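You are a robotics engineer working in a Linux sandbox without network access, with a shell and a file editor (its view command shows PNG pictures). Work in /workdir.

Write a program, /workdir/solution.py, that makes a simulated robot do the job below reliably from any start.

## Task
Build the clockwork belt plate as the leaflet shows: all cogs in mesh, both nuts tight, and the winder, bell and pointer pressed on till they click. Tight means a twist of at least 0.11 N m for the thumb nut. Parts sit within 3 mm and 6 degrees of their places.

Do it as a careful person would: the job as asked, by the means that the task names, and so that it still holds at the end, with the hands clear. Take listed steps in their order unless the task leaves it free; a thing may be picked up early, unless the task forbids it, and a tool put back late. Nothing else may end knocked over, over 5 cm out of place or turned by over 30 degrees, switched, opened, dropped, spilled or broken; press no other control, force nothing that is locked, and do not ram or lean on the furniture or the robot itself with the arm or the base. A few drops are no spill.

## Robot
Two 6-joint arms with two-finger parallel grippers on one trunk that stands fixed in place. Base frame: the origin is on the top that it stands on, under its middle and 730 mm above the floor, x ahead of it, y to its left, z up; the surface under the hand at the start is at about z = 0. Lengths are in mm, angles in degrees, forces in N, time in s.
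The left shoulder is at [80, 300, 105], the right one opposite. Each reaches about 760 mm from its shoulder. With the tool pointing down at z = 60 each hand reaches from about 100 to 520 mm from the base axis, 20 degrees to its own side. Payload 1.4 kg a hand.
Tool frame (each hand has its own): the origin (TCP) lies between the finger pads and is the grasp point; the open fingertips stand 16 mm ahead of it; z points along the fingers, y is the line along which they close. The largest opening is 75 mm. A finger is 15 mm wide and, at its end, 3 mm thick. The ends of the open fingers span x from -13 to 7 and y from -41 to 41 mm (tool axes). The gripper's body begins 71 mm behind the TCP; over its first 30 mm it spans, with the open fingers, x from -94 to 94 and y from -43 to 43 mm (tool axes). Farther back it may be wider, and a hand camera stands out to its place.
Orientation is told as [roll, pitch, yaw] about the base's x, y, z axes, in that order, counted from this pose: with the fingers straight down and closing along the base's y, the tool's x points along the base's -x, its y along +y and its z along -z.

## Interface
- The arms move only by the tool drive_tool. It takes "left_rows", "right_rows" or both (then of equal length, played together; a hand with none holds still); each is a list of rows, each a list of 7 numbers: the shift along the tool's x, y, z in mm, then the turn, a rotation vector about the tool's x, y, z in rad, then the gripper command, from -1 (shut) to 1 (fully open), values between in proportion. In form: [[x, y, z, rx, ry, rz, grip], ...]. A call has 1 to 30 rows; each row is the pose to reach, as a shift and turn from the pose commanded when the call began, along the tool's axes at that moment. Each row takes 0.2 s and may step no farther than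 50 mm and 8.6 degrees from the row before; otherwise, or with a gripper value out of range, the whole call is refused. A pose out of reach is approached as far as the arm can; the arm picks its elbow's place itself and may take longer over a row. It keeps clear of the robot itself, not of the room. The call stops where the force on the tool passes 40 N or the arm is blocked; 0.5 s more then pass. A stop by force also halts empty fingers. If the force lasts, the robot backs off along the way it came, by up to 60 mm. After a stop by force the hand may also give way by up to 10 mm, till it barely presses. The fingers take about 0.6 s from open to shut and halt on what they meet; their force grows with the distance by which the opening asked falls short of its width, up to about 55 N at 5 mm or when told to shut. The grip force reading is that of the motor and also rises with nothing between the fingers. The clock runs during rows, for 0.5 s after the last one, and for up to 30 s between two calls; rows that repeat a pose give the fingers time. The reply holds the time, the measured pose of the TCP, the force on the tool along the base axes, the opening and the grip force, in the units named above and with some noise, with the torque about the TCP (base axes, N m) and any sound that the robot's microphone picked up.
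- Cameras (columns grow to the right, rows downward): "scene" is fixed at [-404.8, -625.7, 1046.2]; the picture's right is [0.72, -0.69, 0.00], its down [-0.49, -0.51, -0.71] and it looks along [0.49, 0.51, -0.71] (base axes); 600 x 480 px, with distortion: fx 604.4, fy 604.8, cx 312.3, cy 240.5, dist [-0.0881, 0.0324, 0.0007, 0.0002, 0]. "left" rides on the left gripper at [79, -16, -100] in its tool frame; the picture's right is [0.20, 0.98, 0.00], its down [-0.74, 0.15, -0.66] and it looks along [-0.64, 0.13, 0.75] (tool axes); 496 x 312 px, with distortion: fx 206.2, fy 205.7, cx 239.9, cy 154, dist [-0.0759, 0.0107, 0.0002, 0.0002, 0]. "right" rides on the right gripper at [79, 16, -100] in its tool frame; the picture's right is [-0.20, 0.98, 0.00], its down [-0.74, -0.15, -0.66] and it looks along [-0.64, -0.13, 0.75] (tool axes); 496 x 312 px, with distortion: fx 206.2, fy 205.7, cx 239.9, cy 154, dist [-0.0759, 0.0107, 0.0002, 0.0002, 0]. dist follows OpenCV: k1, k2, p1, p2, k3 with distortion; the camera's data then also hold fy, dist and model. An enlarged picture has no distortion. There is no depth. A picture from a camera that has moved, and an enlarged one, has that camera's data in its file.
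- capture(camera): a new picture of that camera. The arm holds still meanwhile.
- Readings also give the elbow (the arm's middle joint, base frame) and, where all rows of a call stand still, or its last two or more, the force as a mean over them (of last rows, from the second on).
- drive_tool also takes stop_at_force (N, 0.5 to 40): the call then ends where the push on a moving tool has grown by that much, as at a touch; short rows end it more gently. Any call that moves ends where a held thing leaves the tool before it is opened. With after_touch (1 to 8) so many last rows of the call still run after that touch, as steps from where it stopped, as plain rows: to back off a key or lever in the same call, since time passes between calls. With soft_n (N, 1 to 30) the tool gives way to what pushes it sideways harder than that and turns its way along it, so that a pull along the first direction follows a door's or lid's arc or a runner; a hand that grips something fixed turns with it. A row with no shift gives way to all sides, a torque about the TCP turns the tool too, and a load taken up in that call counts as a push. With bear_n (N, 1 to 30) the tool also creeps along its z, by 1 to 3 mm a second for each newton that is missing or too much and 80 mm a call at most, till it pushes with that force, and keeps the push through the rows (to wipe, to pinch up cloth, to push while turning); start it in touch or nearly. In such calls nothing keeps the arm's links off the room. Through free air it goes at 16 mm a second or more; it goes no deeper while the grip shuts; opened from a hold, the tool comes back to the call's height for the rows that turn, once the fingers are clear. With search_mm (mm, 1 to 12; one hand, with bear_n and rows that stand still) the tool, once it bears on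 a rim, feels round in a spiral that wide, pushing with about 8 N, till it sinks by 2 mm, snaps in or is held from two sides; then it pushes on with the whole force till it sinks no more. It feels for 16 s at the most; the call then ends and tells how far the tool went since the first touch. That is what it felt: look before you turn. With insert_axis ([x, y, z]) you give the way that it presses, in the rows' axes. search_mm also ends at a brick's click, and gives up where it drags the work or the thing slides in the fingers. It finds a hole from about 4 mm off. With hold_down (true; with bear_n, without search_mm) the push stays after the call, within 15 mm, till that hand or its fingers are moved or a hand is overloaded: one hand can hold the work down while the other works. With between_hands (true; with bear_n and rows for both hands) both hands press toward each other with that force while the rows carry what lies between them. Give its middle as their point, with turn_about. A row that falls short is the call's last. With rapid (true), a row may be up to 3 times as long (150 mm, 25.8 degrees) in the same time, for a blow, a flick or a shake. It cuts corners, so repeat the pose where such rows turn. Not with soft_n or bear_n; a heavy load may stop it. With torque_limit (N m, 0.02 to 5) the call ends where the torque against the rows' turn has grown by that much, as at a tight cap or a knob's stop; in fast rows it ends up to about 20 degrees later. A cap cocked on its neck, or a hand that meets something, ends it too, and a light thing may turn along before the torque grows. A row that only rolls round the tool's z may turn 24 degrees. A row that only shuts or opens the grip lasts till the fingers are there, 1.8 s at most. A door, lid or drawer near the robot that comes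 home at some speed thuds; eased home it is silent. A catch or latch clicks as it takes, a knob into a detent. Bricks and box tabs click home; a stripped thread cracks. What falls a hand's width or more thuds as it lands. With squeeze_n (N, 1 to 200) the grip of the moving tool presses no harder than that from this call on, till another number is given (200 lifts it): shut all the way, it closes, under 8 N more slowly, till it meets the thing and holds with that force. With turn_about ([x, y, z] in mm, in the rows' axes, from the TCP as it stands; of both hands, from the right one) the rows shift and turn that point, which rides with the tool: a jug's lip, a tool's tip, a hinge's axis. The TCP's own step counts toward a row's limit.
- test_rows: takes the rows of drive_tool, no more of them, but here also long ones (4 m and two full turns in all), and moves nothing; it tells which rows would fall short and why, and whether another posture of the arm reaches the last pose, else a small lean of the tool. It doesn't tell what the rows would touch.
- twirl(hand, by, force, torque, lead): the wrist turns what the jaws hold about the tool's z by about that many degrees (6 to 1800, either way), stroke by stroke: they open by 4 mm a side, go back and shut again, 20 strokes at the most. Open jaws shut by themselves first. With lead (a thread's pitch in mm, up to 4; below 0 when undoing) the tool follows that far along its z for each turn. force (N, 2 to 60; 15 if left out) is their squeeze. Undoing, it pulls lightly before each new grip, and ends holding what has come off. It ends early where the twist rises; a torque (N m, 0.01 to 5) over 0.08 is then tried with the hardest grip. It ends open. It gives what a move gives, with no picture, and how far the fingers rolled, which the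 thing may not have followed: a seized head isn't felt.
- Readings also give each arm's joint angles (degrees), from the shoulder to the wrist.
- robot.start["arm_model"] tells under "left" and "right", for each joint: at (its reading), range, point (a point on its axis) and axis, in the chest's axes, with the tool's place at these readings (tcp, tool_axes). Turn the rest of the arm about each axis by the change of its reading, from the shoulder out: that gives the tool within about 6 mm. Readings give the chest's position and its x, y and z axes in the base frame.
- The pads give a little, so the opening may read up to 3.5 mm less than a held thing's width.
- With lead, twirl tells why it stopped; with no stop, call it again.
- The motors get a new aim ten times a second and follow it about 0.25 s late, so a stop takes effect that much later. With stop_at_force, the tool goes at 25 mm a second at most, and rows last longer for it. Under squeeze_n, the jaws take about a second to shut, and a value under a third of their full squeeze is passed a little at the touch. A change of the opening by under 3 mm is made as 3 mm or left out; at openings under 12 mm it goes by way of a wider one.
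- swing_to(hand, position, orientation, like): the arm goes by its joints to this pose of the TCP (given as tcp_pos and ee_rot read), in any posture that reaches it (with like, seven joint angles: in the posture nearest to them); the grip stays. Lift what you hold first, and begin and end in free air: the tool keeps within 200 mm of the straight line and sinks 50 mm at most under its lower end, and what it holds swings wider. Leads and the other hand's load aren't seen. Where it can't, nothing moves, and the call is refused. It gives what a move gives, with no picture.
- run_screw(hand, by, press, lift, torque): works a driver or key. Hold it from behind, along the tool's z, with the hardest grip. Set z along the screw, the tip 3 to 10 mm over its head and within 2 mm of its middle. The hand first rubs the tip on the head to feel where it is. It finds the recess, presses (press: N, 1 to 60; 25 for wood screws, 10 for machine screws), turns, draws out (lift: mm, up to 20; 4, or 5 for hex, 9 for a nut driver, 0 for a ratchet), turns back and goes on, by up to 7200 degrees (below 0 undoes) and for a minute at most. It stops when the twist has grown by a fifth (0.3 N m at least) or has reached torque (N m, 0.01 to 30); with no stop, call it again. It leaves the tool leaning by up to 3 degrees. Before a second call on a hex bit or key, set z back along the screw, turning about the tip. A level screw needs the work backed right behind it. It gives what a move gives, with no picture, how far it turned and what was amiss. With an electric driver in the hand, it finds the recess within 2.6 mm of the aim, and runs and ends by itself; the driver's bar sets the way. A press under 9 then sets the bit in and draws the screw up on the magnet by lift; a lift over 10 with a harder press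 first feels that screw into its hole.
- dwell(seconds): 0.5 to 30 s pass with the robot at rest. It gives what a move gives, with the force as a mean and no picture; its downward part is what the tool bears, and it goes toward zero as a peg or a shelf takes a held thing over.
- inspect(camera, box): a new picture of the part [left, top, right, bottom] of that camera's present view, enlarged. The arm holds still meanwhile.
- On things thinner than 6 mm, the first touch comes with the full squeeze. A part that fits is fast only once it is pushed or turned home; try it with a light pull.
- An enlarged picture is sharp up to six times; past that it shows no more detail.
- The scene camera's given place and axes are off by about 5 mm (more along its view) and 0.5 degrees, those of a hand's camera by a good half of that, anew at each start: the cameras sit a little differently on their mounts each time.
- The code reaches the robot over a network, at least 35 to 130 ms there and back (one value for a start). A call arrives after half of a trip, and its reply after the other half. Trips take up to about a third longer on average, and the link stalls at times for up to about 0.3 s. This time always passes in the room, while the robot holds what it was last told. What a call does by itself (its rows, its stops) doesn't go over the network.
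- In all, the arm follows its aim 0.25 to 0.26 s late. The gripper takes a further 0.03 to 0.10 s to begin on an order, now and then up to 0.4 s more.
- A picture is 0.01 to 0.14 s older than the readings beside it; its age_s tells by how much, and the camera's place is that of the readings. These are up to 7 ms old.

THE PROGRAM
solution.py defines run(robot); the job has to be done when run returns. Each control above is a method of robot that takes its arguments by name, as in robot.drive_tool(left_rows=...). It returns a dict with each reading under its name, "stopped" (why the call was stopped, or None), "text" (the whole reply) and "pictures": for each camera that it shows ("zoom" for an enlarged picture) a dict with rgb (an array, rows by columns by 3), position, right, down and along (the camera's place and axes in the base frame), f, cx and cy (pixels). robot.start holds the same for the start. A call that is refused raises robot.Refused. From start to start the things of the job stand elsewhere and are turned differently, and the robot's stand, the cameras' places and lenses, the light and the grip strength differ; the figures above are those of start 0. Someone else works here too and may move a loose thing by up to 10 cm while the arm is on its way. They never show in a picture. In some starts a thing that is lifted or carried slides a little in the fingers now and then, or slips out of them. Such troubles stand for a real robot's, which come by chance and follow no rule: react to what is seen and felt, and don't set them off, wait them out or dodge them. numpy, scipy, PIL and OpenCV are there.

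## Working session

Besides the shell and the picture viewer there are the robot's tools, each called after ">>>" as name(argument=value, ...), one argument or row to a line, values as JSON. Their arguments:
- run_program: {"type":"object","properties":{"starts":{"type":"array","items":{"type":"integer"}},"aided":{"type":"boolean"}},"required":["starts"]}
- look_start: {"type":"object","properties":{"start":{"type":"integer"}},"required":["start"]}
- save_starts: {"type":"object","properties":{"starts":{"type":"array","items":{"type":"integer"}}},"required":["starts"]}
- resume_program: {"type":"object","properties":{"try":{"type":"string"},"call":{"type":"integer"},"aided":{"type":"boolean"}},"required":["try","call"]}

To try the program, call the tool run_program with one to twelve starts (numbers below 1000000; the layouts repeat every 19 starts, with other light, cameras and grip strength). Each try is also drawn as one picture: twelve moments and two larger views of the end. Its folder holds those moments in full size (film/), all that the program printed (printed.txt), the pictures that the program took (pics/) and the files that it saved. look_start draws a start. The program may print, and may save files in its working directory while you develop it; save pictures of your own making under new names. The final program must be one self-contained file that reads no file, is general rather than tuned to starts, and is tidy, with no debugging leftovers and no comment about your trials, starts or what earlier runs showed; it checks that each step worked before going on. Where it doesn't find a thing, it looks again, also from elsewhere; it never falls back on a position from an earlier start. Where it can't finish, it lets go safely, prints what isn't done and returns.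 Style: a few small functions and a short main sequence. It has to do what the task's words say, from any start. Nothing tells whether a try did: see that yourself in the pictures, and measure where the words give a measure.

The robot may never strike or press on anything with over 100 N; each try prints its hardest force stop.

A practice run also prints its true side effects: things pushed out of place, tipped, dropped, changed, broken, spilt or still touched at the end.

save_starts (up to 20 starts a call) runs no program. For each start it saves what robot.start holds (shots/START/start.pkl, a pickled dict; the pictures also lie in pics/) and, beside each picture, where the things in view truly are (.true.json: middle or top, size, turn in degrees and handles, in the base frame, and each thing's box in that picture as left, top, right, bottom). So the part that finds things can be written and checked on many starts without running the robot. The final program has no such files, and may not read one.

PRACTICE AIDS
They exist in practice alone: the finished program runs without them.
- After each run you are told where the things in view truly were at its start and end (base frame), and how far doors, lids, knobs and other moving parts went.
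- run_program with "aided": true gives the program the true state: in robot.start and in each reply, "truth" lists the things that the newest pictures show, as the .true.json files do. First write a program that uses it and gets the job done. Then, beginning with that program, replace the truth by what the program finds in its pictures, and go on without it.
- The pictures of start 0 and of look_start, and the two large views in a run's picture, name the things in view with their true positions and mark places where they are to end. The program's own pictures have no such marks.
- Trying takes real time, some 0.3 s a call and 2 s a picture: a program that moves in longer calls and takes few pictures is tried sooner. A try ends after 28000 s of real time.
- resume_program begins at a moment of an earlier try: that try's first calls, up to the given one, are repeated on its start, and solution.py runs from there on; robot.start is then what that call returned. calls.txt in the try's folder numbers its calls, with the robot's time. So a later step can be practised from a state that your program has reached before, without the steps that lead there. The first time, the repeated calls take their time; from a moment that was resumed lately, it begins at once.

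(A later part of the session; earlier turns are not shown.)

>>> run_program(
  starts=[60,61,62,63,64,65,66,67,68,69,70,71],
  aided=true,
)

```text
start 60: the program ran to its end; ended at 300 s after 192 calls; force stops 0; side effects: none; picture: runs/031_start60/film.png
truly, at the start (base frame, mm): belt plate middle [317.0, 150.0, 36.0], turned -90.0 degrees; large gold cog middle [200.0, -119.0, 17.0], turned 176.0 degrees; copper double cog middle [357.0, -29.0, 22.0], turned 136.0 degrees; middle silver cog middle [265.0, 320.0, 17.0], turned 22.0 degrees; gold double cog middle [190.0, 366.0, 18.0], turned 106.0 degrees; single copper cog middle [278.0, 434.0, 18.0], turned -166.0 degrees; small silver cog middle [491.0, -35.0, 18.0], turned -146.0 degrees; cream collar middle [380.0, 424.0, 14.0], turned 41.0 degrees; bridge bar middle [455.0, 150.0, 22.0], turned -90.0 degrees; black pillar middle [423.0, 366.0, 23.0], turned 117.0 degrees; black pillar middle [375.0, -161.0, 23.0], turned 59.0 degrees; thumb nut middle [491.0, 391.0, 16.0], turned 35.0 degrees; thumb nut middle [511.0, 276.0, 16.0], turned -126.0 degrees; butterfly winder middle [487.0, -132.0, 14.0], turned -115.0 degrees; silver bell middle [434.0, 412.0, 18.0], turned 74.0 degrees; red pointer middle [236.0, -190.0, 16.0], turned -91.0 degrees
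truly, at the end (base frame, mm): belt plate middle [316.0, 150.0, 36.0], turned -90.0 degrees; large gold cog middle [200.0, -119.0, 17.0], turned 176.0 degrees; copper double cog middle [357.0, -29.0, 22.0], turned 136.0 degrees; middle silver cog middle [265.0, 320.0, 17.0], turned 22.0 degrees; gold double cog middle [190.0, 366.0, 18.0], turned 106.0 degrees; single copper cog middle [278.0, 434.0, 18.0], turned -166.0 degrees; small silver cog middle [491.0, -35.0, 18.0], turned -146.0 degrees; cream collar middle [380.0, 424.0, 14.0], turned 41.0 degrees; bridge bar middle [455.0, 150.0, 22.0], turned -90.0 degrees; black pillar middle [423.0, 366.0, 23.0], turned 117.0 degrees; black pillar middle [375.0, -161.0, 23.0], turned 59.0 degrees; thumb nut middle [406.0, 133.0, 16.0], turned -11.0 degrees; thumb nut middle [349.0, 84.0, 64.0], turned -84.0 degrees; butterfly winder middle [487.0, -132.0, 14.0], turned -115.0 degrees; silver bell middle [434.0, 412.0, 18.0], turned 74.0 degrees; red pointer middle [301.0, 66.0, 45.0], turned -80.0 degrees
fitted ...........1..1

start 61: the program crashed; ended at 1291 s after 567 calls; force stops 0; side effects: none; picture: runs/031_start61/film.png
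truly, at the start (base frame, mm): belt plate middle [317.0, 50.0, 36.0], turned -90.0 degrees; large gold cog middle [345.0, -125.0, 18.0], turned 36.0 degrees; copper double cog middle [293.0, -245.0, 22.0], turned 51.0 degrees; middle silver cog middle [265.0, 220.0, 17.0], turned 22.0 degrees; gold double cog middle [345.0, 215.0, 22.0], turned 92.0 degrees; single copper cog middle [342.0, 307.0, 18.0], turned -10.0 degrees; small silver cog middle [176.0, -158.0, 9.0], turned -165.0 degrees; cream collar middle [300.0, 387.0, 14.0], turned -118.0 degrees; bridge bar middle [455.0, 50.0, 22.0], turned -90.0 degrees; black pillar middle [387.0, 372.0, 23.0], turned -63.0 degrees; black pillar middle [484.0, -210.0, 23.0], turned -76.0 degrees; thumb nut middle [494.0, 168.0, 16.0], turned 72.0 degrees; thumb nut middle [513.0, -71.0, 16.0], turned 89.0 degrees; butterfly winder middle [466.0, -70.0, 14.0], turned -15.0 degrees; silver bell middle [502.0, 315.0, 18.0], turned -104.0 degrees; red pointer middle [447.0, -275.0, 16.0], turned 31.0 degrees
truly, at the end (base frame, mm): belt plate middle [317.0, 50.0, 36.0], turned -90.0 degrees; large gold cog middle [345.0, -125.0, 18.0], turned 36.0 degrees; copper double cog middle [293.0, -245.0, 22.0], turned 51.0 degrees; middle silver cog middle [265.0, 220.0, 17.0], turned 22.0 degrees; gold double cog middle [345.0, 215.0, 22.0], turned 92.0 degrees; single copper cog middle [342.0, 307.0, 18.0], turned -10.0 degrees; small silver cog middle [176.0, -158.0, 9.0], turned -165.0 degrees; cream collar middle [300.0, 387.0, 14.0], turned -118.0 degrees; bridge bar middle [455.0, 49.0, 22.0], turned -90.0 degrees; black pillar middle [272.0, -120.0, 23.0], turned -43.0 degrees; black pillar middle [484.0, -210.0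, 23.0], turned -76.0 degrees; thumb nut middle [350.0, 136.0, 64.0], turned 119.0 degrees; thumb nut middle [513.0, -71.0, 16.0], turned 88.0 degrees; butterfly winder middle [466.0, -70.0, 14.0], turned -15.0 degrees; silver bell middle [502.0, 315.0, 18.0], turned -104.0 degrees; red pointer middle [447.0, -275.0, 16.0], turned 31.0 degrees
Traceback (most recent call last):
  File "solution.py", line 1761, in install
    fit(bench, part)
    ~~~^^^^^^^^^^^^^
  File "solution.py", line 1696, in fit
    arm, yaw = fetch(bench, part)
               ~~~~~^^^^^^^^^^^^^
  File "solution.py", line 1482, in fetch
    pick(bench, arm, errand)
    ~~~~^^^^^^^^^^^^^^^^^^^^
  File "solution.py", line 1455, in pick
    sight_held(arm, errand.part)
    ~~~~~~~~~~^^^^^^^^^^^^^^^^^^
  File "solution.py", line 1384, in sight_held
    raise Trouble(f"the {part.name} is not seen in the hand")
<run_path>.Trouble: the black pillar is not seen in the hand

The above exception was the direct cause of the following exception:

Traceback (most recent call last):
  File "solution.py", line 1918, in run
    try: install(bench,part)
         ~~~~~~~^^^^^^^^^^^^
  File "solution.py", line 1767, in install
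    raise Trouble(f"the {part.name} could not be fitted") from trouble
<run_path>.Trouble: the black pillar could not be fitted

During handling of the above exception, another exception occurred:

Traceback (most recent call last):
  File "solution.py", line 1920, in run
    print('FAILED', part.name, traceback.format_exc()[-900:]); free_hands(bench, part)
                                                               ~~~~~~~~~~^^^^^^^^^^^^^
  File "solution.py", line 1742, in free_hands
    arm.set_opening(0)
    ~~~~~~~~~~~~~~~^^^
  File "solution.py", line 750, in set_opening
    self.send([self.aim] * 2, **options)
    ~~~~~~~~~^^^^^^^^^^^^^^^^^^^^^^^^^^^
  File "solution.py", line 1882, in _s2
    try: _send(self,aims,**k)
         ~~~~~^^^^^^^^^^^^^^^
  File "solution.py", line 691, in send
    raise Stopped(f"the {self.hand} arm stopped: {reason}")
<run_path>.Stopped: the right arm stopped: stopped in row 1 (right hand): the held thing left the tool; the commanded pose is now the measured one

start 62: the program crashed; ended at 1041 s after 481 calls; force stops 0; side effects: none; picture: runs/031_start62/film.png
truly, at the start (base frame, mm): belt plate middle [317.0, 150.0, 36.0], turned -90.0 degrees; large gold cog middle [402.0, -177.0, 18.0], turned -47.0 degrees; copper double cog middle [216.0, 0.0, 22.0], turned 169.0 degrees; middle silver cog middle [199.0, 322.0, 15.0], turned -180.0 degrees; gold double cog middle [345.0, 315.0, 22.0], turned 92.0 degrees; single copper cog middle [257.0, 449.0, 18.0], turned -72.0 degrees; small silver cog middle [296.0, 3.0, 18.0], turned 141.0 degrees; cream collar middle [494.0, 209.0, 14.0], turned 48.0 degrees; bridge bar middle [455.0, 150.0, 22.0], turned -90.0 degrees; black pillar middle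 [422.0, -55.0, 23.0], turned -75.0 degrees; black pillar middle [521.0, -82.0, 23.0], turned 61.0 degrees; thumb nut middle [490.0, 399.0, 16.0], turned 40.0 degrees; thumb nut middle [428.0, -88.0, 16.0], turned -176.0 degrees; butterfly winder middle [252.0, -163.0, 14.0], turned 147.0 degrees; silver bell middle [370.0, 469.0, 18.0], turned -148.0 degrees; red pointer middle [369.0, -103.0, 16.0], turned -133.0 degrees
truly, at the end (base frame, mm): belt plate middle [317.0, 150.0, 36.0], turned -90.0 degrees; large gold cog middle [402.0, -177.0, 18.0], turned -47.0 degrees; copper double cog middle [216.0, 0.0, 22.0], turned 169.0 degrees; middle silver cog middle [199.0, 322.0, 15.0], turned -180.0 degrees; gold double cog middle [345.0, 315.0, 22.0], turned 92.0 degrees; single copper cog middle [257.0, 449.0, 18.0], turned -72.0 degrees; small silver cog middle [296.0, 3.0, 18.0], turned 141.0 degrees; cream collar middle [494.0, 209.0, 14.0], turned 48.0 degrees; bridge bar middle [455.0, 150.0, 22.0], turned -90.0 degrees; black pillar middle [301.0, -107.0, 23.0], turned -7.0 degrees; black pillar middle [281.0, -46.0, 23.0], turned 122.0 degrees; thumb nut middle [350.0, 236.0, 64.0], turned -19.0 degrees; thumb nut middle [428.0, -88.0, 16.0], turned -176.0 degrees; butterfly winder middle [252.0, -163.0, 14.0], turned 147.0 degrees; silver bell middle [370.0, 469.0, 18.0], turned -148.0 degrees; red pointer middle [369.0, -103.0, 16.0], turned -133.0 degrees
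Traceback (most recent call last):
  File "solution.py", line 1761, in install
    fit(bench, part)
    ~~~^^^^^^^^^^^^^
  File "solution.py", line 1696, in fit
    arm, yaw = fetch(bench, part)
               ~~~~~^^^^^^^^^^^^^
  File "solution.py", line 1482, in fetch
    pick(bench, arm, errand)
    ~~~~^^^^^^^^^^^^^^^^^^^^
  File "solution.py", line 1455, in pick
    sight_held(arm, errand.part)
    ~~~~~~~~~~^^^^^^^^^^^^^^^^^^
  File "solution.py", line 1384, in sight_held
    raise Trouble(f"the {part.name} is not seen in the hand")
<run_path>.Trouble: the black pillar is not seen in the hand

The above exception was the direct cause of the following exception:

Traceback (most recent call last):
  File "solution.py", line 1918, in run
    try: install(bench,part)
         ~~~~~~~^^^^^^^^^^^^
  File "solution.py", line 1767, in install
    raise Trouble(f"the {part.name} could not be fitted") from trouble
<run_path>.Trouble: the black pillar could not be fitted

During handling of the above exception, another exception occurred:

Traceback (most recent call last):
  File "solution.py", line 1920, in run
    print('FAILED', part.name, traceback.format_exc()[-900:]); free_hands(bench, part)
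                                                               ~~~~~~~~~~^^^^^^^^^^^^^
  File "solution.py", line 1742, in free_hands
    arm.set_opening(0)
    ~~~~~~~~~~~~~~~^^^
  File "solution.py", line 750, in set_opening
    self.send([self.aim] * 2, **options)
    ~~~~~~~~~^^^^^^^^^^^^^^^^^^^^^^^^^^^
  File "solution.py", line 1882, in _s2
    try: _send(self,aims,**k)
         ~~~~~^^^^^^^^^^^^^^^
  File "solution.py", line 691, in send
    raise Stopped(f"the {self.hand} arm stopped: {reason}")
<run_path>.Stopped: the left arm stopped: stopped in row 1 (left hand): the held thing left the tool; the commanded pose is now the measured one

start 63: the program ran to its end; ended at 563 s after 334 calls; force stops 0; side effects: none; picture: runs/031_start63/film.png
truly, at the start (base frame, mm): belt plate middle [317.0, -50.0, 36.0], turned -90.0 degrees; large gold cog middle [340.0, -396.0, 18.0], turned 168.0 degrees; copper double cog middle [309.0, -205.0, 22.0], turned -108.0 degrees; middle silver cog middle [106.0, 74.0, 8.0], turned -34.0 degrees; gold double cog middle [345.0, 115.0, 22.0], turned 92.0 degrees; single copper cog middle [276.0, 287.0, 18.0], turned -3.0 degrees; small silver cog middle [253.0, -361.0, 18.0], turned -132.0 degrees; cream collar middle [449.0, 95.0, 14.0], turned -11.0 degrees; bridge bar middle [455.0, -50.0, 22.0], turned -90.0 degrees; black pillar middle [429.0, 172.0, 23.0], turned -15.0 degrees; black pillar middle [374.0, -187.0, 23.0], turned -122.0 degrees; thumb nut middle [447.0, -298.0, 16.0], turned -170.0 degrees; butterfly winder middle [457.0, -209.0, 14.0], turned -156.0 degrees; silver bell middle [509.0, -42.0, 18.0], turned 8.0 degrees; red pointer middle [454.0, -250.0, 16.0], turned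 127.0 degrees; green project board middle [370.0, -50.0, 10.0], turned -90.0 degrees
truly, at the end (base frame, mm): belt plate middle [317.0, -50.0, 36.0], turned -90.0 degrees; large gold cog middle [340.0, -396.0, 18.0], turned 168.0 degrees; copper double cog middle [309.0, -205.0, 22.0], turned -108.0 degrees; middle silver cog middle [106.0, 74.0, 8.0], turned -34.0 degrees; gold double cog middle [346.0, 119.0, 22.0], turned 85.0 degrees; single copper cog middle [276.0, 287.0, 18.0], turned -3.0 degrees; small silver cog middle [253.0, -361.0, 18.0], turned -132.0 degrees; cream collar middle [449.0, 95.0, 14.0], turned -11.0 degrees; bridge bar middle [455.0, -50.0, 22.0], turned -90.0 degrees; black pillar middle [350.0, 36.0, 33.0], turned -157.0 degrees; black pillar middle [374.0, -187.0, 23.0], turned -122.0 degrees; thumb nut middle [300.0, 59.0, 20.0], turned 23.0 degrees; thumb nut middle [447.0, -298.0, 16.0], turned -170.0 degrees; butterfly winder middle [457.0, -209.0, 14.0], turned -156.0 degrees; silver bell middle [509.0, -42.0, 18.0], turned 8.0 degrees; red pointer middle [454.0, -250.0, 16.0], turned 127.0 degrees
fitted .......1.......

start 64: the program ran to its end; ended at 516 s after 236 calls; force stops 0; side effects: none; picture: runs/031_start64/film.png
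truly, at the start (base frame, mm): belt plate middle [267.0, 200.0, 36.0], turned -90.0 degrees; large gold cog middle [295.0, 25.0, 18.0], turned 36.0 degrees; copper double cog middle [115.0, 56.0, 13.0], turned 87.0 degrees; middle silver cog middle [215.0, 370.0, 17.0], turned 22.0 degrees; gold double cog middle [295.0, 365.0, 22.0], turned 92.0 degrees; single copper cog middle [280.0, 543.0, 18.0], turned 23.0 degrees; small silver cog middle [316.0, -65.0, 18.0], turned 74.0 degrees; cream collar middle [390.0, 500.0, 14.0], turned -158.0 degrees; bridge bar middle [405.0, 200.0, 22.0], turned -90.0 degrees; black pillar middle [130.0, 457.0, 14.0], turned -118.0 degrees; black pillar middle [356.0, -128.0, 23.0], turned 84.0 degrees; thumb nut middle [450.0, 396.0, 16.0], turned 70.0 degrees; thumb nut middle [189.0, 26.0, 16.0], turned 70.0 degrees; butterfly winder middle [413.0, -92.0, 14.0], turned 180.0 degrees; silver bell middle [199.0, 526.0, 18.0], turned -47.0 degrees; red pointer middle [461.0, 277.0, 16.0], turned 38.0 degrees
truly, at the end (base frame, mm): belt plate middle [267.0, 200.0, 36.0], turned -90.0 degrees; large gold cog middle [295.0, 25.0, 18.0], turned 36.0 degrees; copper double cog middle [115.0, 56.0, 13.0], turned 87.0 degrees; middle silver cog middle [215.0, 370.0, 17.0], turned 22.0 degrees; gold double cog middle [295.0, 365.0, 22.0], turned 92.0 degrees; single copper cog middle [280.0, 543.0, 18.0], turned 23.0 degrees; small silver cog middle [316.0, -65.0, 18.0], turned 74.0 degrees; cream collar middle [390.0, 500.0, 14.0], turned -158.0 degrees; bridge bar middle [405.0, 200.0, 22.0], turned -90.0 degrees; black pillar middle [383.0, 124.0, 23.0], turned 30.0 degrees; thumb nut middle [450.0, 396.0, 16.0], turned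 70.0 degrees; thumb nut middle [189.0, 26.0, 16.0], turned 71.0 degrees; butterfly winder middle [413.0, -92.0, 14.0], turned 180.0 degrees; silver bell middle [199.0, 526.0, 18.0], turned -47.0 degrees; red pointer middle [251.0, 115.0, 45.0], turned -90.0 degrees
fitted ..............3

start 65: the program ran to its end; ended at 428 s after 266 calls; force stops 0; side effects: none; picture: runs/031_start65/film.png
truly, at the start (base frame, mm): belt plate middle [317.0, 50.0, 36.0], turned -90.0 degrees; large gold cog middle [352.0, -169.0, 18.0], turned -63.0 degrees; copper double cog middle [241.0, -105.0, 22.0], turned 16.0 degrees; middle silver cog middle [265.0, 220.0, 17.0], turned 22.0 degrees; gold double cog middle [194.0, 260.0, 19.0], turned 86.0 degrees; single copper cog middle [404.0, 361.0, 18.0], turned 111.0 degrees; small silver cog middle [425.0, -253.0, 18.0], turned -61.0 degrees; cream collar middle [411.0, -66.0, 14.0], turned -177.0 degrees; bridge bar middle [455.0, 50.0, 22.0], turned -90.0 degrees; black pillar middle [261.0, 379.0, 23.0], turned 94.0 degrees; black pillar middle [106.0, -113.0, 14.0], turned -141.0 degrees; thumb nut middle [321.0, 281.0, 16.0], turned 164.0 degrees; thumb nut middle [494.0, -142.0, 16.0], turned -18.0 degrees; butterfly winder middle [262.0, -210.0, 14.0], turned 117.0 degrees; silver bell middle [477.0, 342.0, 18.0], turned 47.0 degrees; red pointer middle [301.0, -274.0, 16.0], turned 52.0 degrees
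truly, at the end (base frame, mm): belt plate middle [316.0, 49.0, 36.0], turned -90.0 degrees; large gold cog middle [352.0, -169.0, 18.0], turned -63.0 degrees; copper double cog middle [241.0, -105.0, 22.0], turned 16.0 degrees; middle silver cog middle [265.0, 220.0, 17.0], turned 22.0 degrees; gold double cog middle [194.0, 260.0, 19.0], turned 86.0 degrees; single copper cog middle [404.0, 361.0, 18.0], turned 111.0 degrees; small silver cog middle [425.0, -253.0, 18.0], turned -61.0 degrees; cream collar middle [411.0, -66.0, 14.0], turned -177.0 degrees; bridge bar middle [455.0, 50.0, 22.0], turned -90.0 degrees; black pillar middle [350.0, 135.0, 33.0], turned 21.0 degrees; black pillar middle [106.0, -113.0, 14.0], turned -141.0 degrees; thumb nut middle [321.0, 281.0, 16.0], turned 164.0 degrees; thumb nut middle [494.0, -142.0, 16.0], turned -18.0 degrees; butterfly winder middle [262.0, -210.0, 14.0], turned 117.0 degrees; silver bell middle [477.0, 342.0, 18.0], turned 47.0 degrees; red pointer middle [300.0, -35.0, 45.0], turned -91.0 degrees
fitted .......1......1

start 66: the program ran to its end; ended at 638 s after 325 calls; force stops 0; side effects: none; picture: runs/031_start66/film.png
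truly, at the start (base frame, mm): belt plate middle [317.0, 150.0, 36.0], turned -90.0 degrees; large gold cog middle [345.0, -25.0, 18.0], turned 36.0 degrees; copper double cog middle [233.0, -39.0, 22.0], turned 47.0 degrees; middle silver cog middle [256.0, 341.0, 17.0], turned -35.0 degrees; gold double cog middle [345.0, 315.0, 22.0], turned 92.0 degrees; single copper cog middle [292.0, 454.0, 18.0], turned 45.0 degrees; small silver cog middle [375.0, -157.0, 18.0], turned 167.0 degrees; cream collar middle [424.0, 297.0, 14.0], turned -90.0 degrees; bridge bar middle [455.0, 150.0, 22.0], turned -90.0 degrees; black pillar middle [434.0, 40.0, 23.0], turned 2.0 degrees; thumb nut middle [502.0, 274.0, 16.0], turned 45.0 degrees; thumb nut middle [237.0, -155.0, 16.0], turned -1.0 degrees; butterfly winder middle [474.0, -101.0, 14.0], turned -143.0 degrees; silver bell middle [365.0, 474.0, 18.0], turned 1.0 degrees; red pointer middle [495.0, 72.0, 16.0], turned 103.0 degrees; green project board middle [370.0, 150.0, 10.0], turned -90.0 degrees
truly, at the end (base frame, mm): belt plate middle [317.0, 150.0, 36.0], turned -90.0 degrees; large gold cog middle [323.0, 173.0, 29.0], turned 61.0 degrees; copper double cog middle [233.0, -39.0, 22.0], turned 47.0 degrees; middle silver cog middle [256.0, 341.0, 17.0], turned -35.0 degrees; gold double cog middle [345.0, 315.0, 22.0], turned 92.0 degrees; single copper cog middle [292.0, 454.0, 18.0], turned 45.0 degrees; small silver cog middle [375.0, -157.0, 18.0], turned 167.0 degrees; cream collar middle [424.0, 297.0, 14.0], turned -90.0 degrees; bridge bar middle [455.0, 150.0, 22.0], turned -90.0 degrees; black pillar middle [512.0, 399.0, 23.0], turned 172.0 degrees; black pillar middle [434.0, 40.0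, 23.0], turned 2.0 degrees; thumb nut middle [350.0, 236.0, 64.0], turned -77.0 degrees; thumb nut middle [237.0, -155.0, 16.0], turned -1.0 degrees; butterfly winder middle [474.0, -101.0, 14.0], turned -143.0 degrees; silver bell middle [365.0, 474.0, 18.0], turned 1.0 degrees; red pointer middle [495.0, 72.0, 16.0], turned 103.0 degrees
fitted ..........4....

start 67: the program ran to its end; ended at 2235 s after 1002 calls; force stops 4, the hardest at 40 N; side effects: none; picture: runs/031_start67/film.png
truly, at the start (base frame, mm): belt plate middle [317.0, 150.0, 36.0], turned -90.0 degrees; large gold cog middle [414.0, -159.0, 18.0], turned -6.0 degrees; copper double cog middle [193.0, -41.0, 18.0], turned 105.0 degrees; middle silver cog middle [146.0, 215.0, 8.0], turned -106.0 degrees; gold double cog middle [345.0, 315.0, 22.0], turned 92.0 degrees; single copper cog middle [361.0, 449.0, 18.0], turned -79.0 degrees; small silver cog middle [378.0, -76.0, 18.0], turned -41.0 degrees; cream collar middle [497.0, 157.0, 14.0], turned 102.0 degrees; bridge bar middle [455.0, 150.0, 22.0], turned -90.0 degrees; black pillar middle [422.0, 461.0, 23.0], turned -80.0 degrees; black pillar middle [323.0, -37.0, 23.0], turned 103.0 degrees; thumb nut middle [510.0, 100.0, 16.0], turned -8.0 degrees; thumb nut middle [268.0, -183.0, 16.0], turned 39.0 degrees; butterfly winder middle [501.0, 196.0, 14.0], turned 158.0 degrees; silver bell middle [498.0, 348.0, 18.0], turned -71.0 degrees; red pointer middle [433.0, 274.0, 16.0], turned -116.0 degrees
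truly, at the end (base frame, mm): belt plate middle [317.0, 150.0, 36.0], turned -90.0 degrees; large gold cog middle [414.0, -159.0, 18.0], turned -6.0 degrees; copper double cog middle [193.0, -41.0, 18.0], turned 105.0 degrees; middle silver cog middle [146.0, 215.0, 8.0], turned -106.0 degrees; gold double cog middle [346.0, 315.0, 22.0], turned 92.0 degrees; single copper cog middle [362.0, 449.0, 18.0], turned -79.0 degrees; small silver cog middle [378.0, -76.0, 18.0], turned -41.0 degrees; cream collar middle [497.0, 157.0, 14.0], turned 102.0 degrees; bridge bar middle [455.0, 150.0, 22.0], turned -90.0 degrees; black pillar middle [425.0, 343.0, 16.0], turned -87.0 degrees; black pillar middle [323.0, -37.0, 23.0], turned 103.0 degrees; thumb nut middle [510.0, 100.0, 16.0], turned -8.0 degrees; thumb nut middle [268.0, -183.0, 16.0], turned 38.0 degrees; butterfly winder middle [501.0, 196.0, 14.0], turned 158.0 degrees; silver bell middle [499.0, 348.0, 18.0], turned -71.0 degrees; red pointer middle [403.0, 158.0, 14.0], turned -56.0 degrees
fitted ...............

start 68: the program ran to its end; ended at 493 s after 278 calls; force stops 0; side effects: none; picture: runs/031_start68/film.png
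truly, at the start (base frame, mm): belt plate middle [317.0, 50.0, 36.0], turned -90.0 degrees; large gold cog middle [120.0, -92.0, 9.0], turned -81.0 degrees; copper double cog middle [249.0, -182.0, 22.0], turned -103.0 degrees; middle silver cog middle [265.0, 220.0, 17.0], turned 22.0 degrees; gold double cog middle [345.0, 215.0, 22.0], turned 92.0 degrees; single copper cog middle [210.0, 319.0, 18.0], turned -8.0 degrees; small silver cog middle [280.0, -287.0, 18.0], turned 49.0 degrees; cream collar middle [505.0, 94.0, 14.0], turned 37.0 degrees; bridge bar middle [455.0, 50.0, 22.0], turned -90.0 degrees; black pillar middle [328.0, 373.0, 23.0], turned 111.0 degrees; black pillar middle [516.0, -117.0, 23.0], turned 79.0 degrees; thumb nut middle [282.0, 279.0, 16.0], turned -43.0 degrees; thumb nut middle [408.0, -275.0, 16.0], turned -108.0 degrees; butterfly winder middle [485.0, -218.0, 14.0], turned -49.0 degrees; silver bell middle [432.0, 304.0, 18.0], turned -159.0 degrees; red pointer middle [416.0, -220.0, 16.0], turned 175.0 degrees
truly, at the end (base frame, mm): belt plate middle [317.0, 50.0, 36.0], turned -90.0 degrees; large gold cog middle [120.0, -92.0, 9.0], turned -81.0 degrees; copper double cog middle [249.0, -182.0, 22.0], turned -103.0 degrees; middle silver cog middle [265.0, 220.0, 17.0], turned 22.0 degrees; gold double cog middle [345.0, 215.0, 22.0], turned 92.0 degrees; single copper cog middle [210.0, 319.0, 18.0], turned -8.0 degrees; small silver cog middle [280.0, -287.0, 18.0], turned 49.0 degrees; cream collar middle [505.0, 94.0, 14.0], turned 36.0 degrees; bridge bar middle [455.0, 50.0, 22.0], turned -90.0 degrees; black pillar middle [328.0, 373.0, 23.0], turned 111.0 degrees; black pillar middle [516.0, -117.0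, 23.0], turned 79.0 degrees; thumb nut middle [352.0, 167.0, 16.0], turned -144.0 degrees; thumb nut middle [408.0, -275.0, 16.0], turned -108.0 degrees; butterfly winder middle [485.0, -218.0, 14.0], turned -49.0 degrees; silver bell middle [432.0, 304.0, 18.0], turned -159.0 degrees; red pointer middle [301.0, -35.0, 45.0], turned -91.0 degrees
fitted ..............1

start 69: the program ran to its end; ended at 563 s after 308 calls; force stops 0; side effects: none; picture: runs/031_start69/film.png
truly, at the start (base frame, mm): belt plate middle [317.0, 50.0, 36.0], turned -90.0 degrees; large gold cog middle [345.0, -125.0, 18.0], turned 36.0 degrees; copper double cog middle [324.0, -300.0, 22.0], turned -42.0 degrees; middle silver cog middle [282.0, 255.0, 17.0], turned 89.0 degrees; gold double cog middle [189.0, 238.0, 18.0], turned -12.0 degrees; single copper cog middle [381.0, 382.0, 18.0], turned 106.0 degrees; small silver cog middle [432.0, -205.0, 18.0], turned -89.0 degrees; cream collar middle [493.0, 136.0, 14.0], turned -127.0 degrees; bridge bar middle [455.0, 50.0, 22.0], turned -90.0 degrees; black pillar middle [474.0, 341.0, 23.0], turned -70.0 degrees; black pillar middle [499.0, 84.0, 23.0], turned -134.0 degrees; thumb nut middle [491.0, 177.0, 16.0], turned 12.0 degrees; thumb nut middle [192.0, -148.0, 7.0], turned 169.0 degrees; butterfly winder middle [424.0, -69.0, 14.0], turned 165.0 degrees; silver bell middle [196.0, 315.0, 15.0], turned 63.0 degrees; red pointer middle [475.0, -96.0, 16.0], turned 38.0 degrees
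truly, at the end (base frame, mm): belt plate middle [317.0, 49.0, 36.0], turned -90.0 degrees; large gold cog middle [345.0, -125.0, 18.0], turned 36.0 degrees; copper double cog middle [324.0, -300.0, 22.0], turned -42.0 degrees; middle silver cog middle [282.0, 255.0, 17.0], turned 89.0 degrees; gold double cog middle [189.0, 238.0, 18.0], turned -12.0 degrees; single copper cog middle [381.0, 382.0, 18.0], turned 107.0 degrees; small silver cog middle [432.0, -205.0, 18.0], turned -89.0 degrees; cream collar middle [493.0, 136.0, 14.0], turned -127.0 degrees; bridge bar middle [455.0, 50.0, 22.0], turned -90.0 degrees; black pillar middle [474.0, 341.0, 23.0], turned -70.0 degrees; black pillar middle [499.0, 84.0, 23.0], turned -134.0 degrees; thumb nut middle [418.0, 53.0, 16.0], turned -21.0 degrees; thumb nut middle [192.0, -148.0, 7.0], turned 169.0 degrees; butterfly winder middle [424.0, -70.0, 14.0], turned 166.0 degrees; silver bell middle [196.0, 315.0, 15.0], turned 63.0 degrees; red pointer middle [301.0, -35.0, 45.0], turned -91.0 degrees
fitted ..............2

start 70: the program ran to its end; ended at 1190 s after 572 calls; force stops 0; side effects: none; picture: runs/031_start70/film.png
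truly, at the start (base frame, mm): belt plate middle [317.0, -150.0, 36.0], turned -90.0 degrees; large gold cog middle [399.0, -364.0, 19.0], turned -133.0 degrees; copper double cog middle [193.0, -413.0, 18.0], turned 11.0 degrees; middle silver cog middle [272.0, 40.0, 17.0], turned -5.0 degrees; gold double cog middle [122.0, -42.0, 13.0], turned -54.0 degrees; single copper cog middle [343.0, 141.0, 18.0], turned -94.0 degrees; small silver cog middle [405.0, -237.0, 18.0], turned -94.0 degrees; cream collar middle [526.0, 85.0, 14.0], turned 76.0 degrees; bridge bar middle [455.0, -150.0, 22.0], turned -90.0 degrees; black pillar middle [463.0, -264.0, 23.0], turned -114.0 degrees; black pillar middle [320.0, -424.0, 23.0], turned 18.0 degrees; thumb nut middle [386.0, 50.0, 16.0], turned 18.0 degrees; thumb nut middle [500.0, -101.0, 16.0], turned -152.0 degrees; butterfly winder middle [504.0, -314.0, 14.0], turned -118.0 degrees; silver bell middle [215.0, 109.0, 18.0], turned -54.0 degrees; red pointer middle [479.0, -437.0, 16.0], turned 155.0 degrees
truly, at the end (base frame, mm): belt plate middle [318.0, -150.0, 36.0], turned -90.0 degrees; large gold cog middle [399.0, -364.0, 18.0], turned -133.0 degrees; copper double cog middle [193.0, -413.0, 18.0], turned 11.0 degrees; middle silver cog middle [272.0, 40.0, 17.0], turned -5.0 degrees; gold double cog middle [122.0, -42.0, 13.0], turned -54.0 degrees; single copper cog middle [343.0, 141.0, 18.0], turned -94.0 degrees; small silver cog middle [405.0, -237.0, 18.0], turned -94.0 degrees; cream collar middle [526.0, 85.0, 14.0], turned 76.0 degrees; bridge bar middle [455.0, -150.0, 22.0], turned -90.0 degrees; black pillar middle [278.0, -16.0, 23.0], turned 130.0 degrees; black pillar middle [320.0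, -424.0, 23.0], turned 18.0 degrees; thumb nut middle [351.0, -64.0, 64.0], turned 3.0 degrees; thumb nut middle [500.0, -101.0, 16.0], turned -152.0 degrees; butterfly winder middle [504.0, -314.0, 14.0], turned -118.0 degrees; silver bell middle [215.0, 109.0, 18.0], turned -54.0 degrees; red pointer middle [479.0, -437.0, 16.0], turned 155.0 degrees
fitted ..........1....

start 71: the program ran to its end; ended at 437 s after 276 calls; force stops 0; side effects: none; picture: runs/031_start71/film.png
truly, at the start (base frame, mm): belt plate middle [317.0, 100.0, 36.0], turned -90.0 degrees; large gold cog middle [345.0, -75.0, 18.0], turned 36.0 degrees; copper double cog middle [463.0, -92.0, 22.0], turned -79.0 degrees; middle silver cog middle [265.0, 270.0, 17.0], turned 22.0 degrees; gold double cog middle [345.0, 265.0, 22.0], turned 92.0 degrees; single copper cog middle [300.0, 394.0, 18.0], turned 15.0 degrees; small silver cog middle [267.0, -191.0, 18.0], turned -85.0 degrees; cream collar middle [525.0, 345.0, 14.0], turned 8.0 degrees; bridge bar middle [455.0, 100.0, 22.0], turned -90.0 degrees; black pillar middle [393.0, 384.0, 23.0], turned -2.0 degrees; black pillar middle [355.0, -207.0, 23.0], turned 125.0 degrees; thumb nut middle [438.0, 404.0, 16.0], turned -131.0 degrees; thumb nut middle [217.0, -188.0, 16.0], turned -146.0 degrees; butterfly winder middle [537.0, -150.0, 10.0], turned -103.0 degrees; silver bell middle [208.0, 362.0, 18.0], turned 27.0 degrees; red pointer middle [405.0, -218.0, 16.0], turned -177.0 degrees
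truly, at the end (base frame, mm): belt plate middle [317.0, 100.0, 36.0], turned -90.0 degrees; large gold cog middle [345.0, -75.0, 18.0], turned 36.0 degrees; copper double cog middle [463.0, -92.0, 22.0], turned -79.0 degrees; middle silver cog middle [265.0, 270.0, 17.0], turned 22.0 degrees; gold double cog middle [345.0, 265.0, 22.0], turned 92.0 degrees; single copper cog middle [300.0, 394.0, 18.0], turned 15.0 degrees; small silver cog middle [267.0, -191.0, 18.0], turned -85.0 degrees; cream collar middle [525.0, 345.0, 14.0], turned 8.0 degrees; bridge bar middle [455.0, 100.0, 22.0], turned -90.0 degrees; black pillar middle [350.0, 185.0, 33.0], turned -170.0 degrees; black pillar middle [355.0, -207.0, 23.0], turned 125.0 degrees; thumb nut middle [438.0, 404.0, 16.0], turned -131.0 degrees; thumb nut middle [217.0, -188.0, 16.0], turned -146.0 degrees; butterfly winder middle [537.0, -151.0, 10.0], turned -103.0 degrees; silver bell middle [208.0, 362.0, 18.0], turned 27.0 degrees; red pointer middle [301.0, 15.0, 45.0], turned -90.0 degrees
fitted .......2......1
```

```bash
cd /workdir; for d in runs/031_*; do echo "#### $d"; grep -h "== step\|DROP\|RELAY\|Setback\|^Trouble\|could not be" $d/log.txt | cut -c1-170; done
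```

```text
#### runs/031_start60
== step 14 red pointer 437.6809866428375
DROP red pointer 0.40 [ -43.11 -245.46  143.17] -> [(array([ -41.91, -249.7 ,   16.  ]), 0)]
Setback: dropped on purpose.
== step 11 thumb nut 673.8140571117401
DROP thumb nut 0.79 [ 76.04 -21.92 113.99] -> [(array([ 82.68, -10.53,  16.  ]), 0)]
Setback: dropped on purpose.
#### runs/031_start61
== step 10 thumb nut 489.48808693885803
DROP thumb nut 0.34 [120.36 108.83 115.54] -> [(array([126.27,  89.54,  16.  ]), 0)]
Setback: dropped on purpose.
== step 7 black pillar 706.4177429676056
RELAY Righting left 0.1919705021554873 23s
RELAY Righting left 1.1771257651623142 12s
RELAY Righting right 1.6635710126304828 22s
RELAY Righting right 0.7620737422136542 10s
Setback: the black pillar stays out of reach.
RELAY Righting right 0.4268946444360446 11s
RELAY Righting right 0.09599430797027113 39s
RELAY Righting right 0.16888294052610406 18s
Setback: the right arm stopped: stopped in row 3 (right hand): the held thing left the tool; the commanded pose is now the measured one.
RELAY Righting right 1.1309410884480735 21s
RELAY Righting right 2.627067483338758 20s
RELAY Righting right 2.1873483130593274 11s
RELAY Righting right 2.0940742235362912 12s
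Setback: the black pillar stays out of reach.
RELAY Righting right 2.9789370901278938 12s
RELAY Righting right 1.7522686900892863 12s
RELAY Righting right 0.18064042825991328 10s
RELAY Righting right 0.4272698843495834 10s
Setback: the black pillar stays out of reach.
RELAY Righting right 0.2891511237660021 13s
RELAY Righting right 2.153671319315433 11s
RELAY Righting right 2.445839319490955 14s
RELAY Righting right 1.7522801961940797 14s
Setback: the black pillar stays out of reach.
RELAY Righting right 2.4770754608845897 9s
RELAY Righting right 2.554814647757089 8s
RELAY Righting right 2.135561415963148 11s
RELAY Righting right 2.751642938649064 11s
Setback: the black pillar stays out of reach.
RELAY Righting right 2.5076207210506816 12s
RELAY Righting right 2.1030503761054704 11s
RELAY Righting right 2.221283173763538 11s
RELAY Righting right 0.9174294783613546 10s
Setback: the black pillar stays out of reach.
RELAY Righting right 2.2104604520042153 9s
RELAY Righting right 0.3775561384396925 8s
RELAY Righting right 0.7007000428857754 8s
RELAY Righting right 0.27244148834704957 8s
Setback: the black pillar is not seen in the hand.
    raise Trouble(f"the {part.name} could not be fitted") from trouble
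<run_path>.Trouble: the black pillar could not be fitted
#### runs/031_start62
== step 10 thumb nut 449.56183767318726
DROP thumb nut 0.34 [132.6  174.32 120.03] -> [(array([137.81, 179.15,  16.  ]), 0)]
Setback: dropped on purpose.
== step 7 black pillar 652.852790594101
RELAY Righting right 0.3274845550298553 52s
RELAY Righting right 1.2555371682454959 13s
RELAY Righting right 2.4693309280192834 20s
RELAY Righting right 2.4395575672600316 13s
Setback: the black pillar stays out of reach.
RELAY Righting right 0.4709737564956313 8s
RELAY Righting right 4.110986034961067 42s
RELAY Righting right 2.346787111282807 13s
RELAY Righting right 2.491831821257578 11s
Setback: the black pillar stays out of reach.
RELAY Righting right 2.746855150236524 19s
RELAY Righting right 2.7521245090956157 19s
RELAY Righting right 2.538233633439878 9s
RELAY Righting right 2.673306915361808 11s
Setback: the black pillar stays out of reach.
RELAY Righting right 2.691304908734051 10s
Setback: the black pillar is not seen in the hand.
Setback: the right arm stopped: stopped in row 1 (right hand): the held thing left the tool; the commanded pose is now the measured one.
RELAY Righting left 0.3415249709067001 13s
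RELAY Righting left 0.9498617749584248 11s
RELAY Righting left 0.7431210772374075 12s
RELAY Righting left 0.9756654702362071 10s
Setback: the black pillar stays out of reach.
RELAY Righting left 0.9769202907137389 12s
RELAY Righting left 0.6945361695781448 9s
RELAY Righting left 0.586558801513887 16s
RELAY Righting left 0.8618288425614292 11s
Setback: the black pillar stays out of reach.
RELAY Righting left 0.9114152709478843 9s
RELAY Righting left 2.1751896408102094 8s
RELAY Righting left 2.7973799124346708 10s
RELAY Righting left 1.832092441762391 10s
Setback: the black pillar is not seen in the hand.
    raise Trouble(f"the {part.name} could not be fitted") from trouble
<run_path>.Trouble: the black pillar could not be fitted
#### runs/031_start63
== step 10 thumb nut 464.875914812088
Setback: the thumb nut is not where it was.
DROP thumb nut 0.55 [  7.74 154.93 125.77] -> [(array([-12.03, 100.12,  20.  ]), 90)]
Setback: dropped on purpose.
Setback: the fingers missed the part.
RELAY Righting right 47.52255762057499 12s
Setback: the fingers missed the part.
Setback: the thumb nut is not where it was.
RELAY Righting right 49.02283143470684 13s
Setback: the fingers missed the part.
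RELAY Righting right 48.89582281981113 12s
Setback: the fingers missed the part.
RELAY Righting right 48.33273908324021 8s
Setback: the fingers missed the part.
    raise Trouble(f"the {part.name} could not be fitted") from trouble
<run_path>.Trouble: the thumb nut could not be fitted
== step 7 black pillar 1039.7007460594177
DROP black pillar 0.23 [ 87.03 191.89 117.15] -> [(array([ 69.97, 187.12,  16.  ]), 90)]
Setback: dropped on purpose.
RELAY Righting left 91.4992816020843 32s
#### runs/031_start64
== step 7 black pillar 409.4674196243286
DROP black pillar 0.52 [124.09 -77.45 162.16] -> [(array([120.16, -76.62,  23.  ]), 125)]
Setback: dropped on purpose.
Setback: there is no way to bring the black pillar within reach.
RELAY Righting right 89.49680546719968 8s
Setback: the right arm stopped: out of reach.
RELAY Righting right 89.49680546719968 34s
Setback: the right arm stopped: out of reach.
RELAY Righting right 89.49680546719968 19s
Setback: the right arm stopped: out of reach.
RELAY Righting right 89.49680546719968 12s
Setback: the right arm stopped: out of reach.
RELAY Righting right 89.49680546719968 11s
Setback: the right arm stopped: out of reach.
RELAY Righting right 89.49680546719968 6s
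Setback: the right arm stopped: out of reach.
    raise Trouble(f"the {part.name} could not be fitted") from trouble
<run_path>.Trouble: the black pillar could not be fitted
== step 14 red pointer 808.4483757019043
DROP red pointer 0.46 [ 86.97 -19.94 124.18] -> [(array([103.16, -23.62,  16.  ]), 0)]
Setback: dropped on purpose.
Setback: the red pointer is not where it was.
Setback: the red pointer is not where it was.
#### runs/031_start65
== step 7 black pillar 479.92276191711426
DROP black pillar 0.25 [-22.5  284.01 122.34] -> [(array([-33.26, 271.98,  16.  ]), 90)]
Setback: dropped on purpose.
RELAY Righting left 90.43088801384546 62s
== step 14 red pointer 885.3826651573181
DROP red pointer 0.69 [ -24.62 -186.32  122.78] -> [(array([   9.86, -156.76,   14.  ]), 88)]
Setback: dropped on purpose.
#### runs/031_start66
== step 1 large gold cog 454.55343079566956
DROP large gold cog 0.89 [ -3.59  32.83 118.62] -> [(array([-4.18, 11.54, 29.  ]), 2)]
Setback: dropped on purpose.
Setback: the large gold cog is not where it was.
Setback: there is no way to bring the large gold cog within reach.
Setback: the large gold cog is not where it was.
Setback: there is no way to bring the large gold cog within reach.
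Setback: there is no way to bring the large gold cog within reach.
Setback: the large gold cog is not where it was.
Setback: there is no way to bring the large gold cog within reach.
    t=time.time(); arm,e=_pr(bench,part); print('RELAY',type(e).__name__,arm.hand,tilt(part.pose),'%.0fs'%(time.time()-t)); return arm,e
    raise Trouble(f"the {part.name} could not be fitted") from trouble
<run_path>.Trouble: the large gold cog could not be fitted
== step 10 thumb nut 1862.9757044315338
DROP thumb nut 0.49 [112.79  98.89 122.95] -> [(array([106.82,  87.54,  16.  ]), 0)]
Setback: dropped on purpose.
RELAY Righting left 39.86221103022 8s
Setback: there is no way to take the thumb nut.
Setback: there is no way to bring the thumb nut within reach.
Setback: there is no way to bring the thumb nut within reach.
#### runs/031_start67
== step 7 black pillar 460.12709403038025
DROP black pillar 0.51 [ 80.79 183.5  122.96] -> [(array([ 79.33, 169.4 ,  16.  ]), 90)]
Setback: dropped on purpose.
RELAY Errand left 91.42689705232245 11s
Setback: the left arm stopped: stopped in row 1 (left hand): the force on the tool passed its limit at 40 N (the readings are from after the stop); the commanded pose is 
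RELAY Errand left 89.11552156918715 51s
Setback: the left arm stopped: stopped in row 8 (left hand): the force on the tool passed its limit at 40 N (the readings are from after the stop); the commanded pose is 
Setback: there is no way to take the black pillar.
RELAY Errand left 89.08495212959428 14s
Setback: there is no way to take the black pillar.
RELAY Righting left 90.90732049005021 10s
Setback: the left arm stopped: stopped in row 1 (left hand): the force on the tool passed its limit at 40 N (the readings are from after the stop); the commanded pose is 
RELAY Errand left 89.22621680062704 19s
Setback: there is no way to take the black pillar.
RELAY Righting left 90.69501083403712 10s
Setback: the left arm stopped: stopped in row 8 (left hand): the force on the tool passed its limit at 40 N (the readings are from after the stop); the commanded pose is 
    raise Trouble(f"the {part.name} could not be fitted") from trouble
<run_path>.Trouble: the black pillar could not be fitted
== step 14 red pointer 1031.9155175685883
DROP red pointer 0.53 [ 54.32  12.6  116.36] -> [(array([84.33, -6.6 , 14.  ]), 135)]
Setback: dropped on purpose.
Setback: the red pointer is not found.
Setback: the red pointer is not found.
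Setback: the red pointer is not found.
Setback: the red pointer is not found.
Setback: the red pointer is not found.
Setback: the red pointer is not found.
Setback: the red pointer is not found.
    raise Trouble(f"the {part.name} could not be fitted") from trouble
<run_path>.Trouble: the red pointer could not be fitted
#### runs/031_start68
== step 14 red pointer 480.33824038505554
DROP red pointer 0.81 [   6.52 -113.29  115.68] -> [(array([  44.75, -126.74,   14.  ]), 88)]
Setback: dropped on purpose.
RELAY Righting right 86.84878409430964 93s
== step 11 thumb nut 930.3736822605133
DROP thumb nut 0.51 [ 31.17 128.05 117.14] -> [(array([ 33.4 , 121.34,  16.  ]), 0)]
Setback: dropped on purpose.
Setback: the fingers missed the part.
Setback: the fingers missed the part.
Setback: the thumb nut is not where it was.
Setback: the fingers missed the part.
Setback: the fingers missed the part.
Setback: the thumb nut is not where it was.
RELAY Righting right 43.89520524491523 31s
Setback: the fingers missed the part.
    raise Trouble(f"the {part.name} could not be fitted") from trouble
<run_path>.Trouble: the thumb nut could not be fitted
#### runs/031_start69
== step 14 red pointer 443.51588678359985
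DROP red pointer 0.52 [  30.51 -100.54  121.72] -> [(array([ 66.07, -94.71,  14.  ]), 88)]
Setback: dropped on purpose.
RELAY Righting left 168.97109455648146 56s
Setback: the fingers missed the part.
== step 11 thumb nut 917.446174621582
DROP thumb nut 0.58 [102.29  12.56 114.6 ] -> [(array([90.74,  2.2 , 16.  ]), 0)]
Setback: dropped on purpose.
RELAY Righting right 45.35692053816197 47s
Setback: the fingers missed the part.
RELAY Righting right 45.12384530628958 16s
Setback: the fingers missed the part.
RELAY Righting right 41.73873223972794 9s
Setback: the thumb nut is not where it was.
RELAY Righting right 45.31105732408093 14s
Setback: the fingers missed the part.
RELAY Righting right 48.1966588559636 15s
Setback: the fingers missed the part.
RELAY Righting right 45.71703303684507 10s
Setback: the fingers missed the part.
Setback: the fingers missed the part.
    raise Trouble(f"the {part.name} could not be fitted") from trouble
<run_path>.Trouble: the thumb nut could not be fitted
#### runs/031_start70
== step 10 thumb nut 445.084223985672
DROP thumb nut 0.34 [ 24.72 158.94 112.64] -> [(array([ 19.56, 161.97,  16.  ]), 0)]
Setback: dropped on purpose.
== step 7 black pillar 745.5923280715942
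RELAY Righting right 0.7682006064820157 20s
RELAY Righting right 0.876411795972911 9s
RELAY Righting right 0.7317272265483825 8s
RELAY Righting right 0.5770463211099897 8s
Setback: the black pillar stays out of reach.
RELAY Righting right 0.7260457707068991 26s
RELAY Righting right 0.3034456240380751 24s
RELAY Righting right 0.5029719074226483 10s
RELAY Righting right 0.7243535005787087 22s
Setback: the black pillar stays out of reach.
RELAY Righting right 0.6443254259503112 11s
RELAY Righting right 1.4360554247601993 12s
RELAY Righting right 0.8403760099821637 10s
RELAY Righting right 0.8623962456297328 12s
Setback: the black pillar stays out of reach.
RELAY Righting right 1.061284030858722 9s
RELAY Righting right 1.1393893292110633 12s
RELAY Righting right 0.9904070595379397 11s
RELAY Righting right 1.126072330652213 11s
Setback: the black pillar stays out of reach.
RELAY Righting right 0.2962689435059543 12s
RELAY Righting right 0.30520702861336607 10s
RELAY Righting right 0.7892734323179216 10s
RELAY Righting right 0.47765891223824475 8s
Setback: the black pillar stays out of reach.
RELAY Righting right 0.9124036090026605 17s
RELAY Righting right 0.5865138590341742 13s
RELAY Righting right 1.0189587388974934 8s
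RELAY Righting right 0.506890777584389 8s
Setback: the black pillar stays out of reach.
RELAY Righting right 2.4474513999292093 10s
RELAY Righting right 0.9328341041442806 9s
RELAY Righting right 0.878328488297022 10s
RELAY Righting right 0.5002577762382451 9s
Setback: the black pillar stays out of reach.
RELAY Righting right 0.6722937149363786 10s
RELAY Righting right 0.9383759324859742 10s
RELAY Righting right 0.9949432226540764 8s
RELAY Righting right 0.7918381162213979 8s
Setback: the black pillar stays out of reach.
    raise Trouble(f"the {part.name} could not be fitted") from trouble
<run_path>.Trouble: the black pillar could not be fitted
#### runs/031_start71
== step 7 black pillar 478.2997236251831
DROP black pillar 0.33 [ 66.05 211.34 117.62] -> [(array([ 47.53, 210.26,  16.  ]), 90)]
Setback: dropped on purpose.
RELAY Righting left 90.55186803953357 27s
Setback: the left arm stopped: stopped in row 6 (left hand): the held thing left the tool; the commanded pose is now the measured one.
== step 14 red pointer 896.0745587348938
DROP red pointer 0.28 [  69.54 -250.69  123.68] -> [(array([  77.29, -296.81,   16.  ]), 0)]
Setback: dropped on purpose.
```

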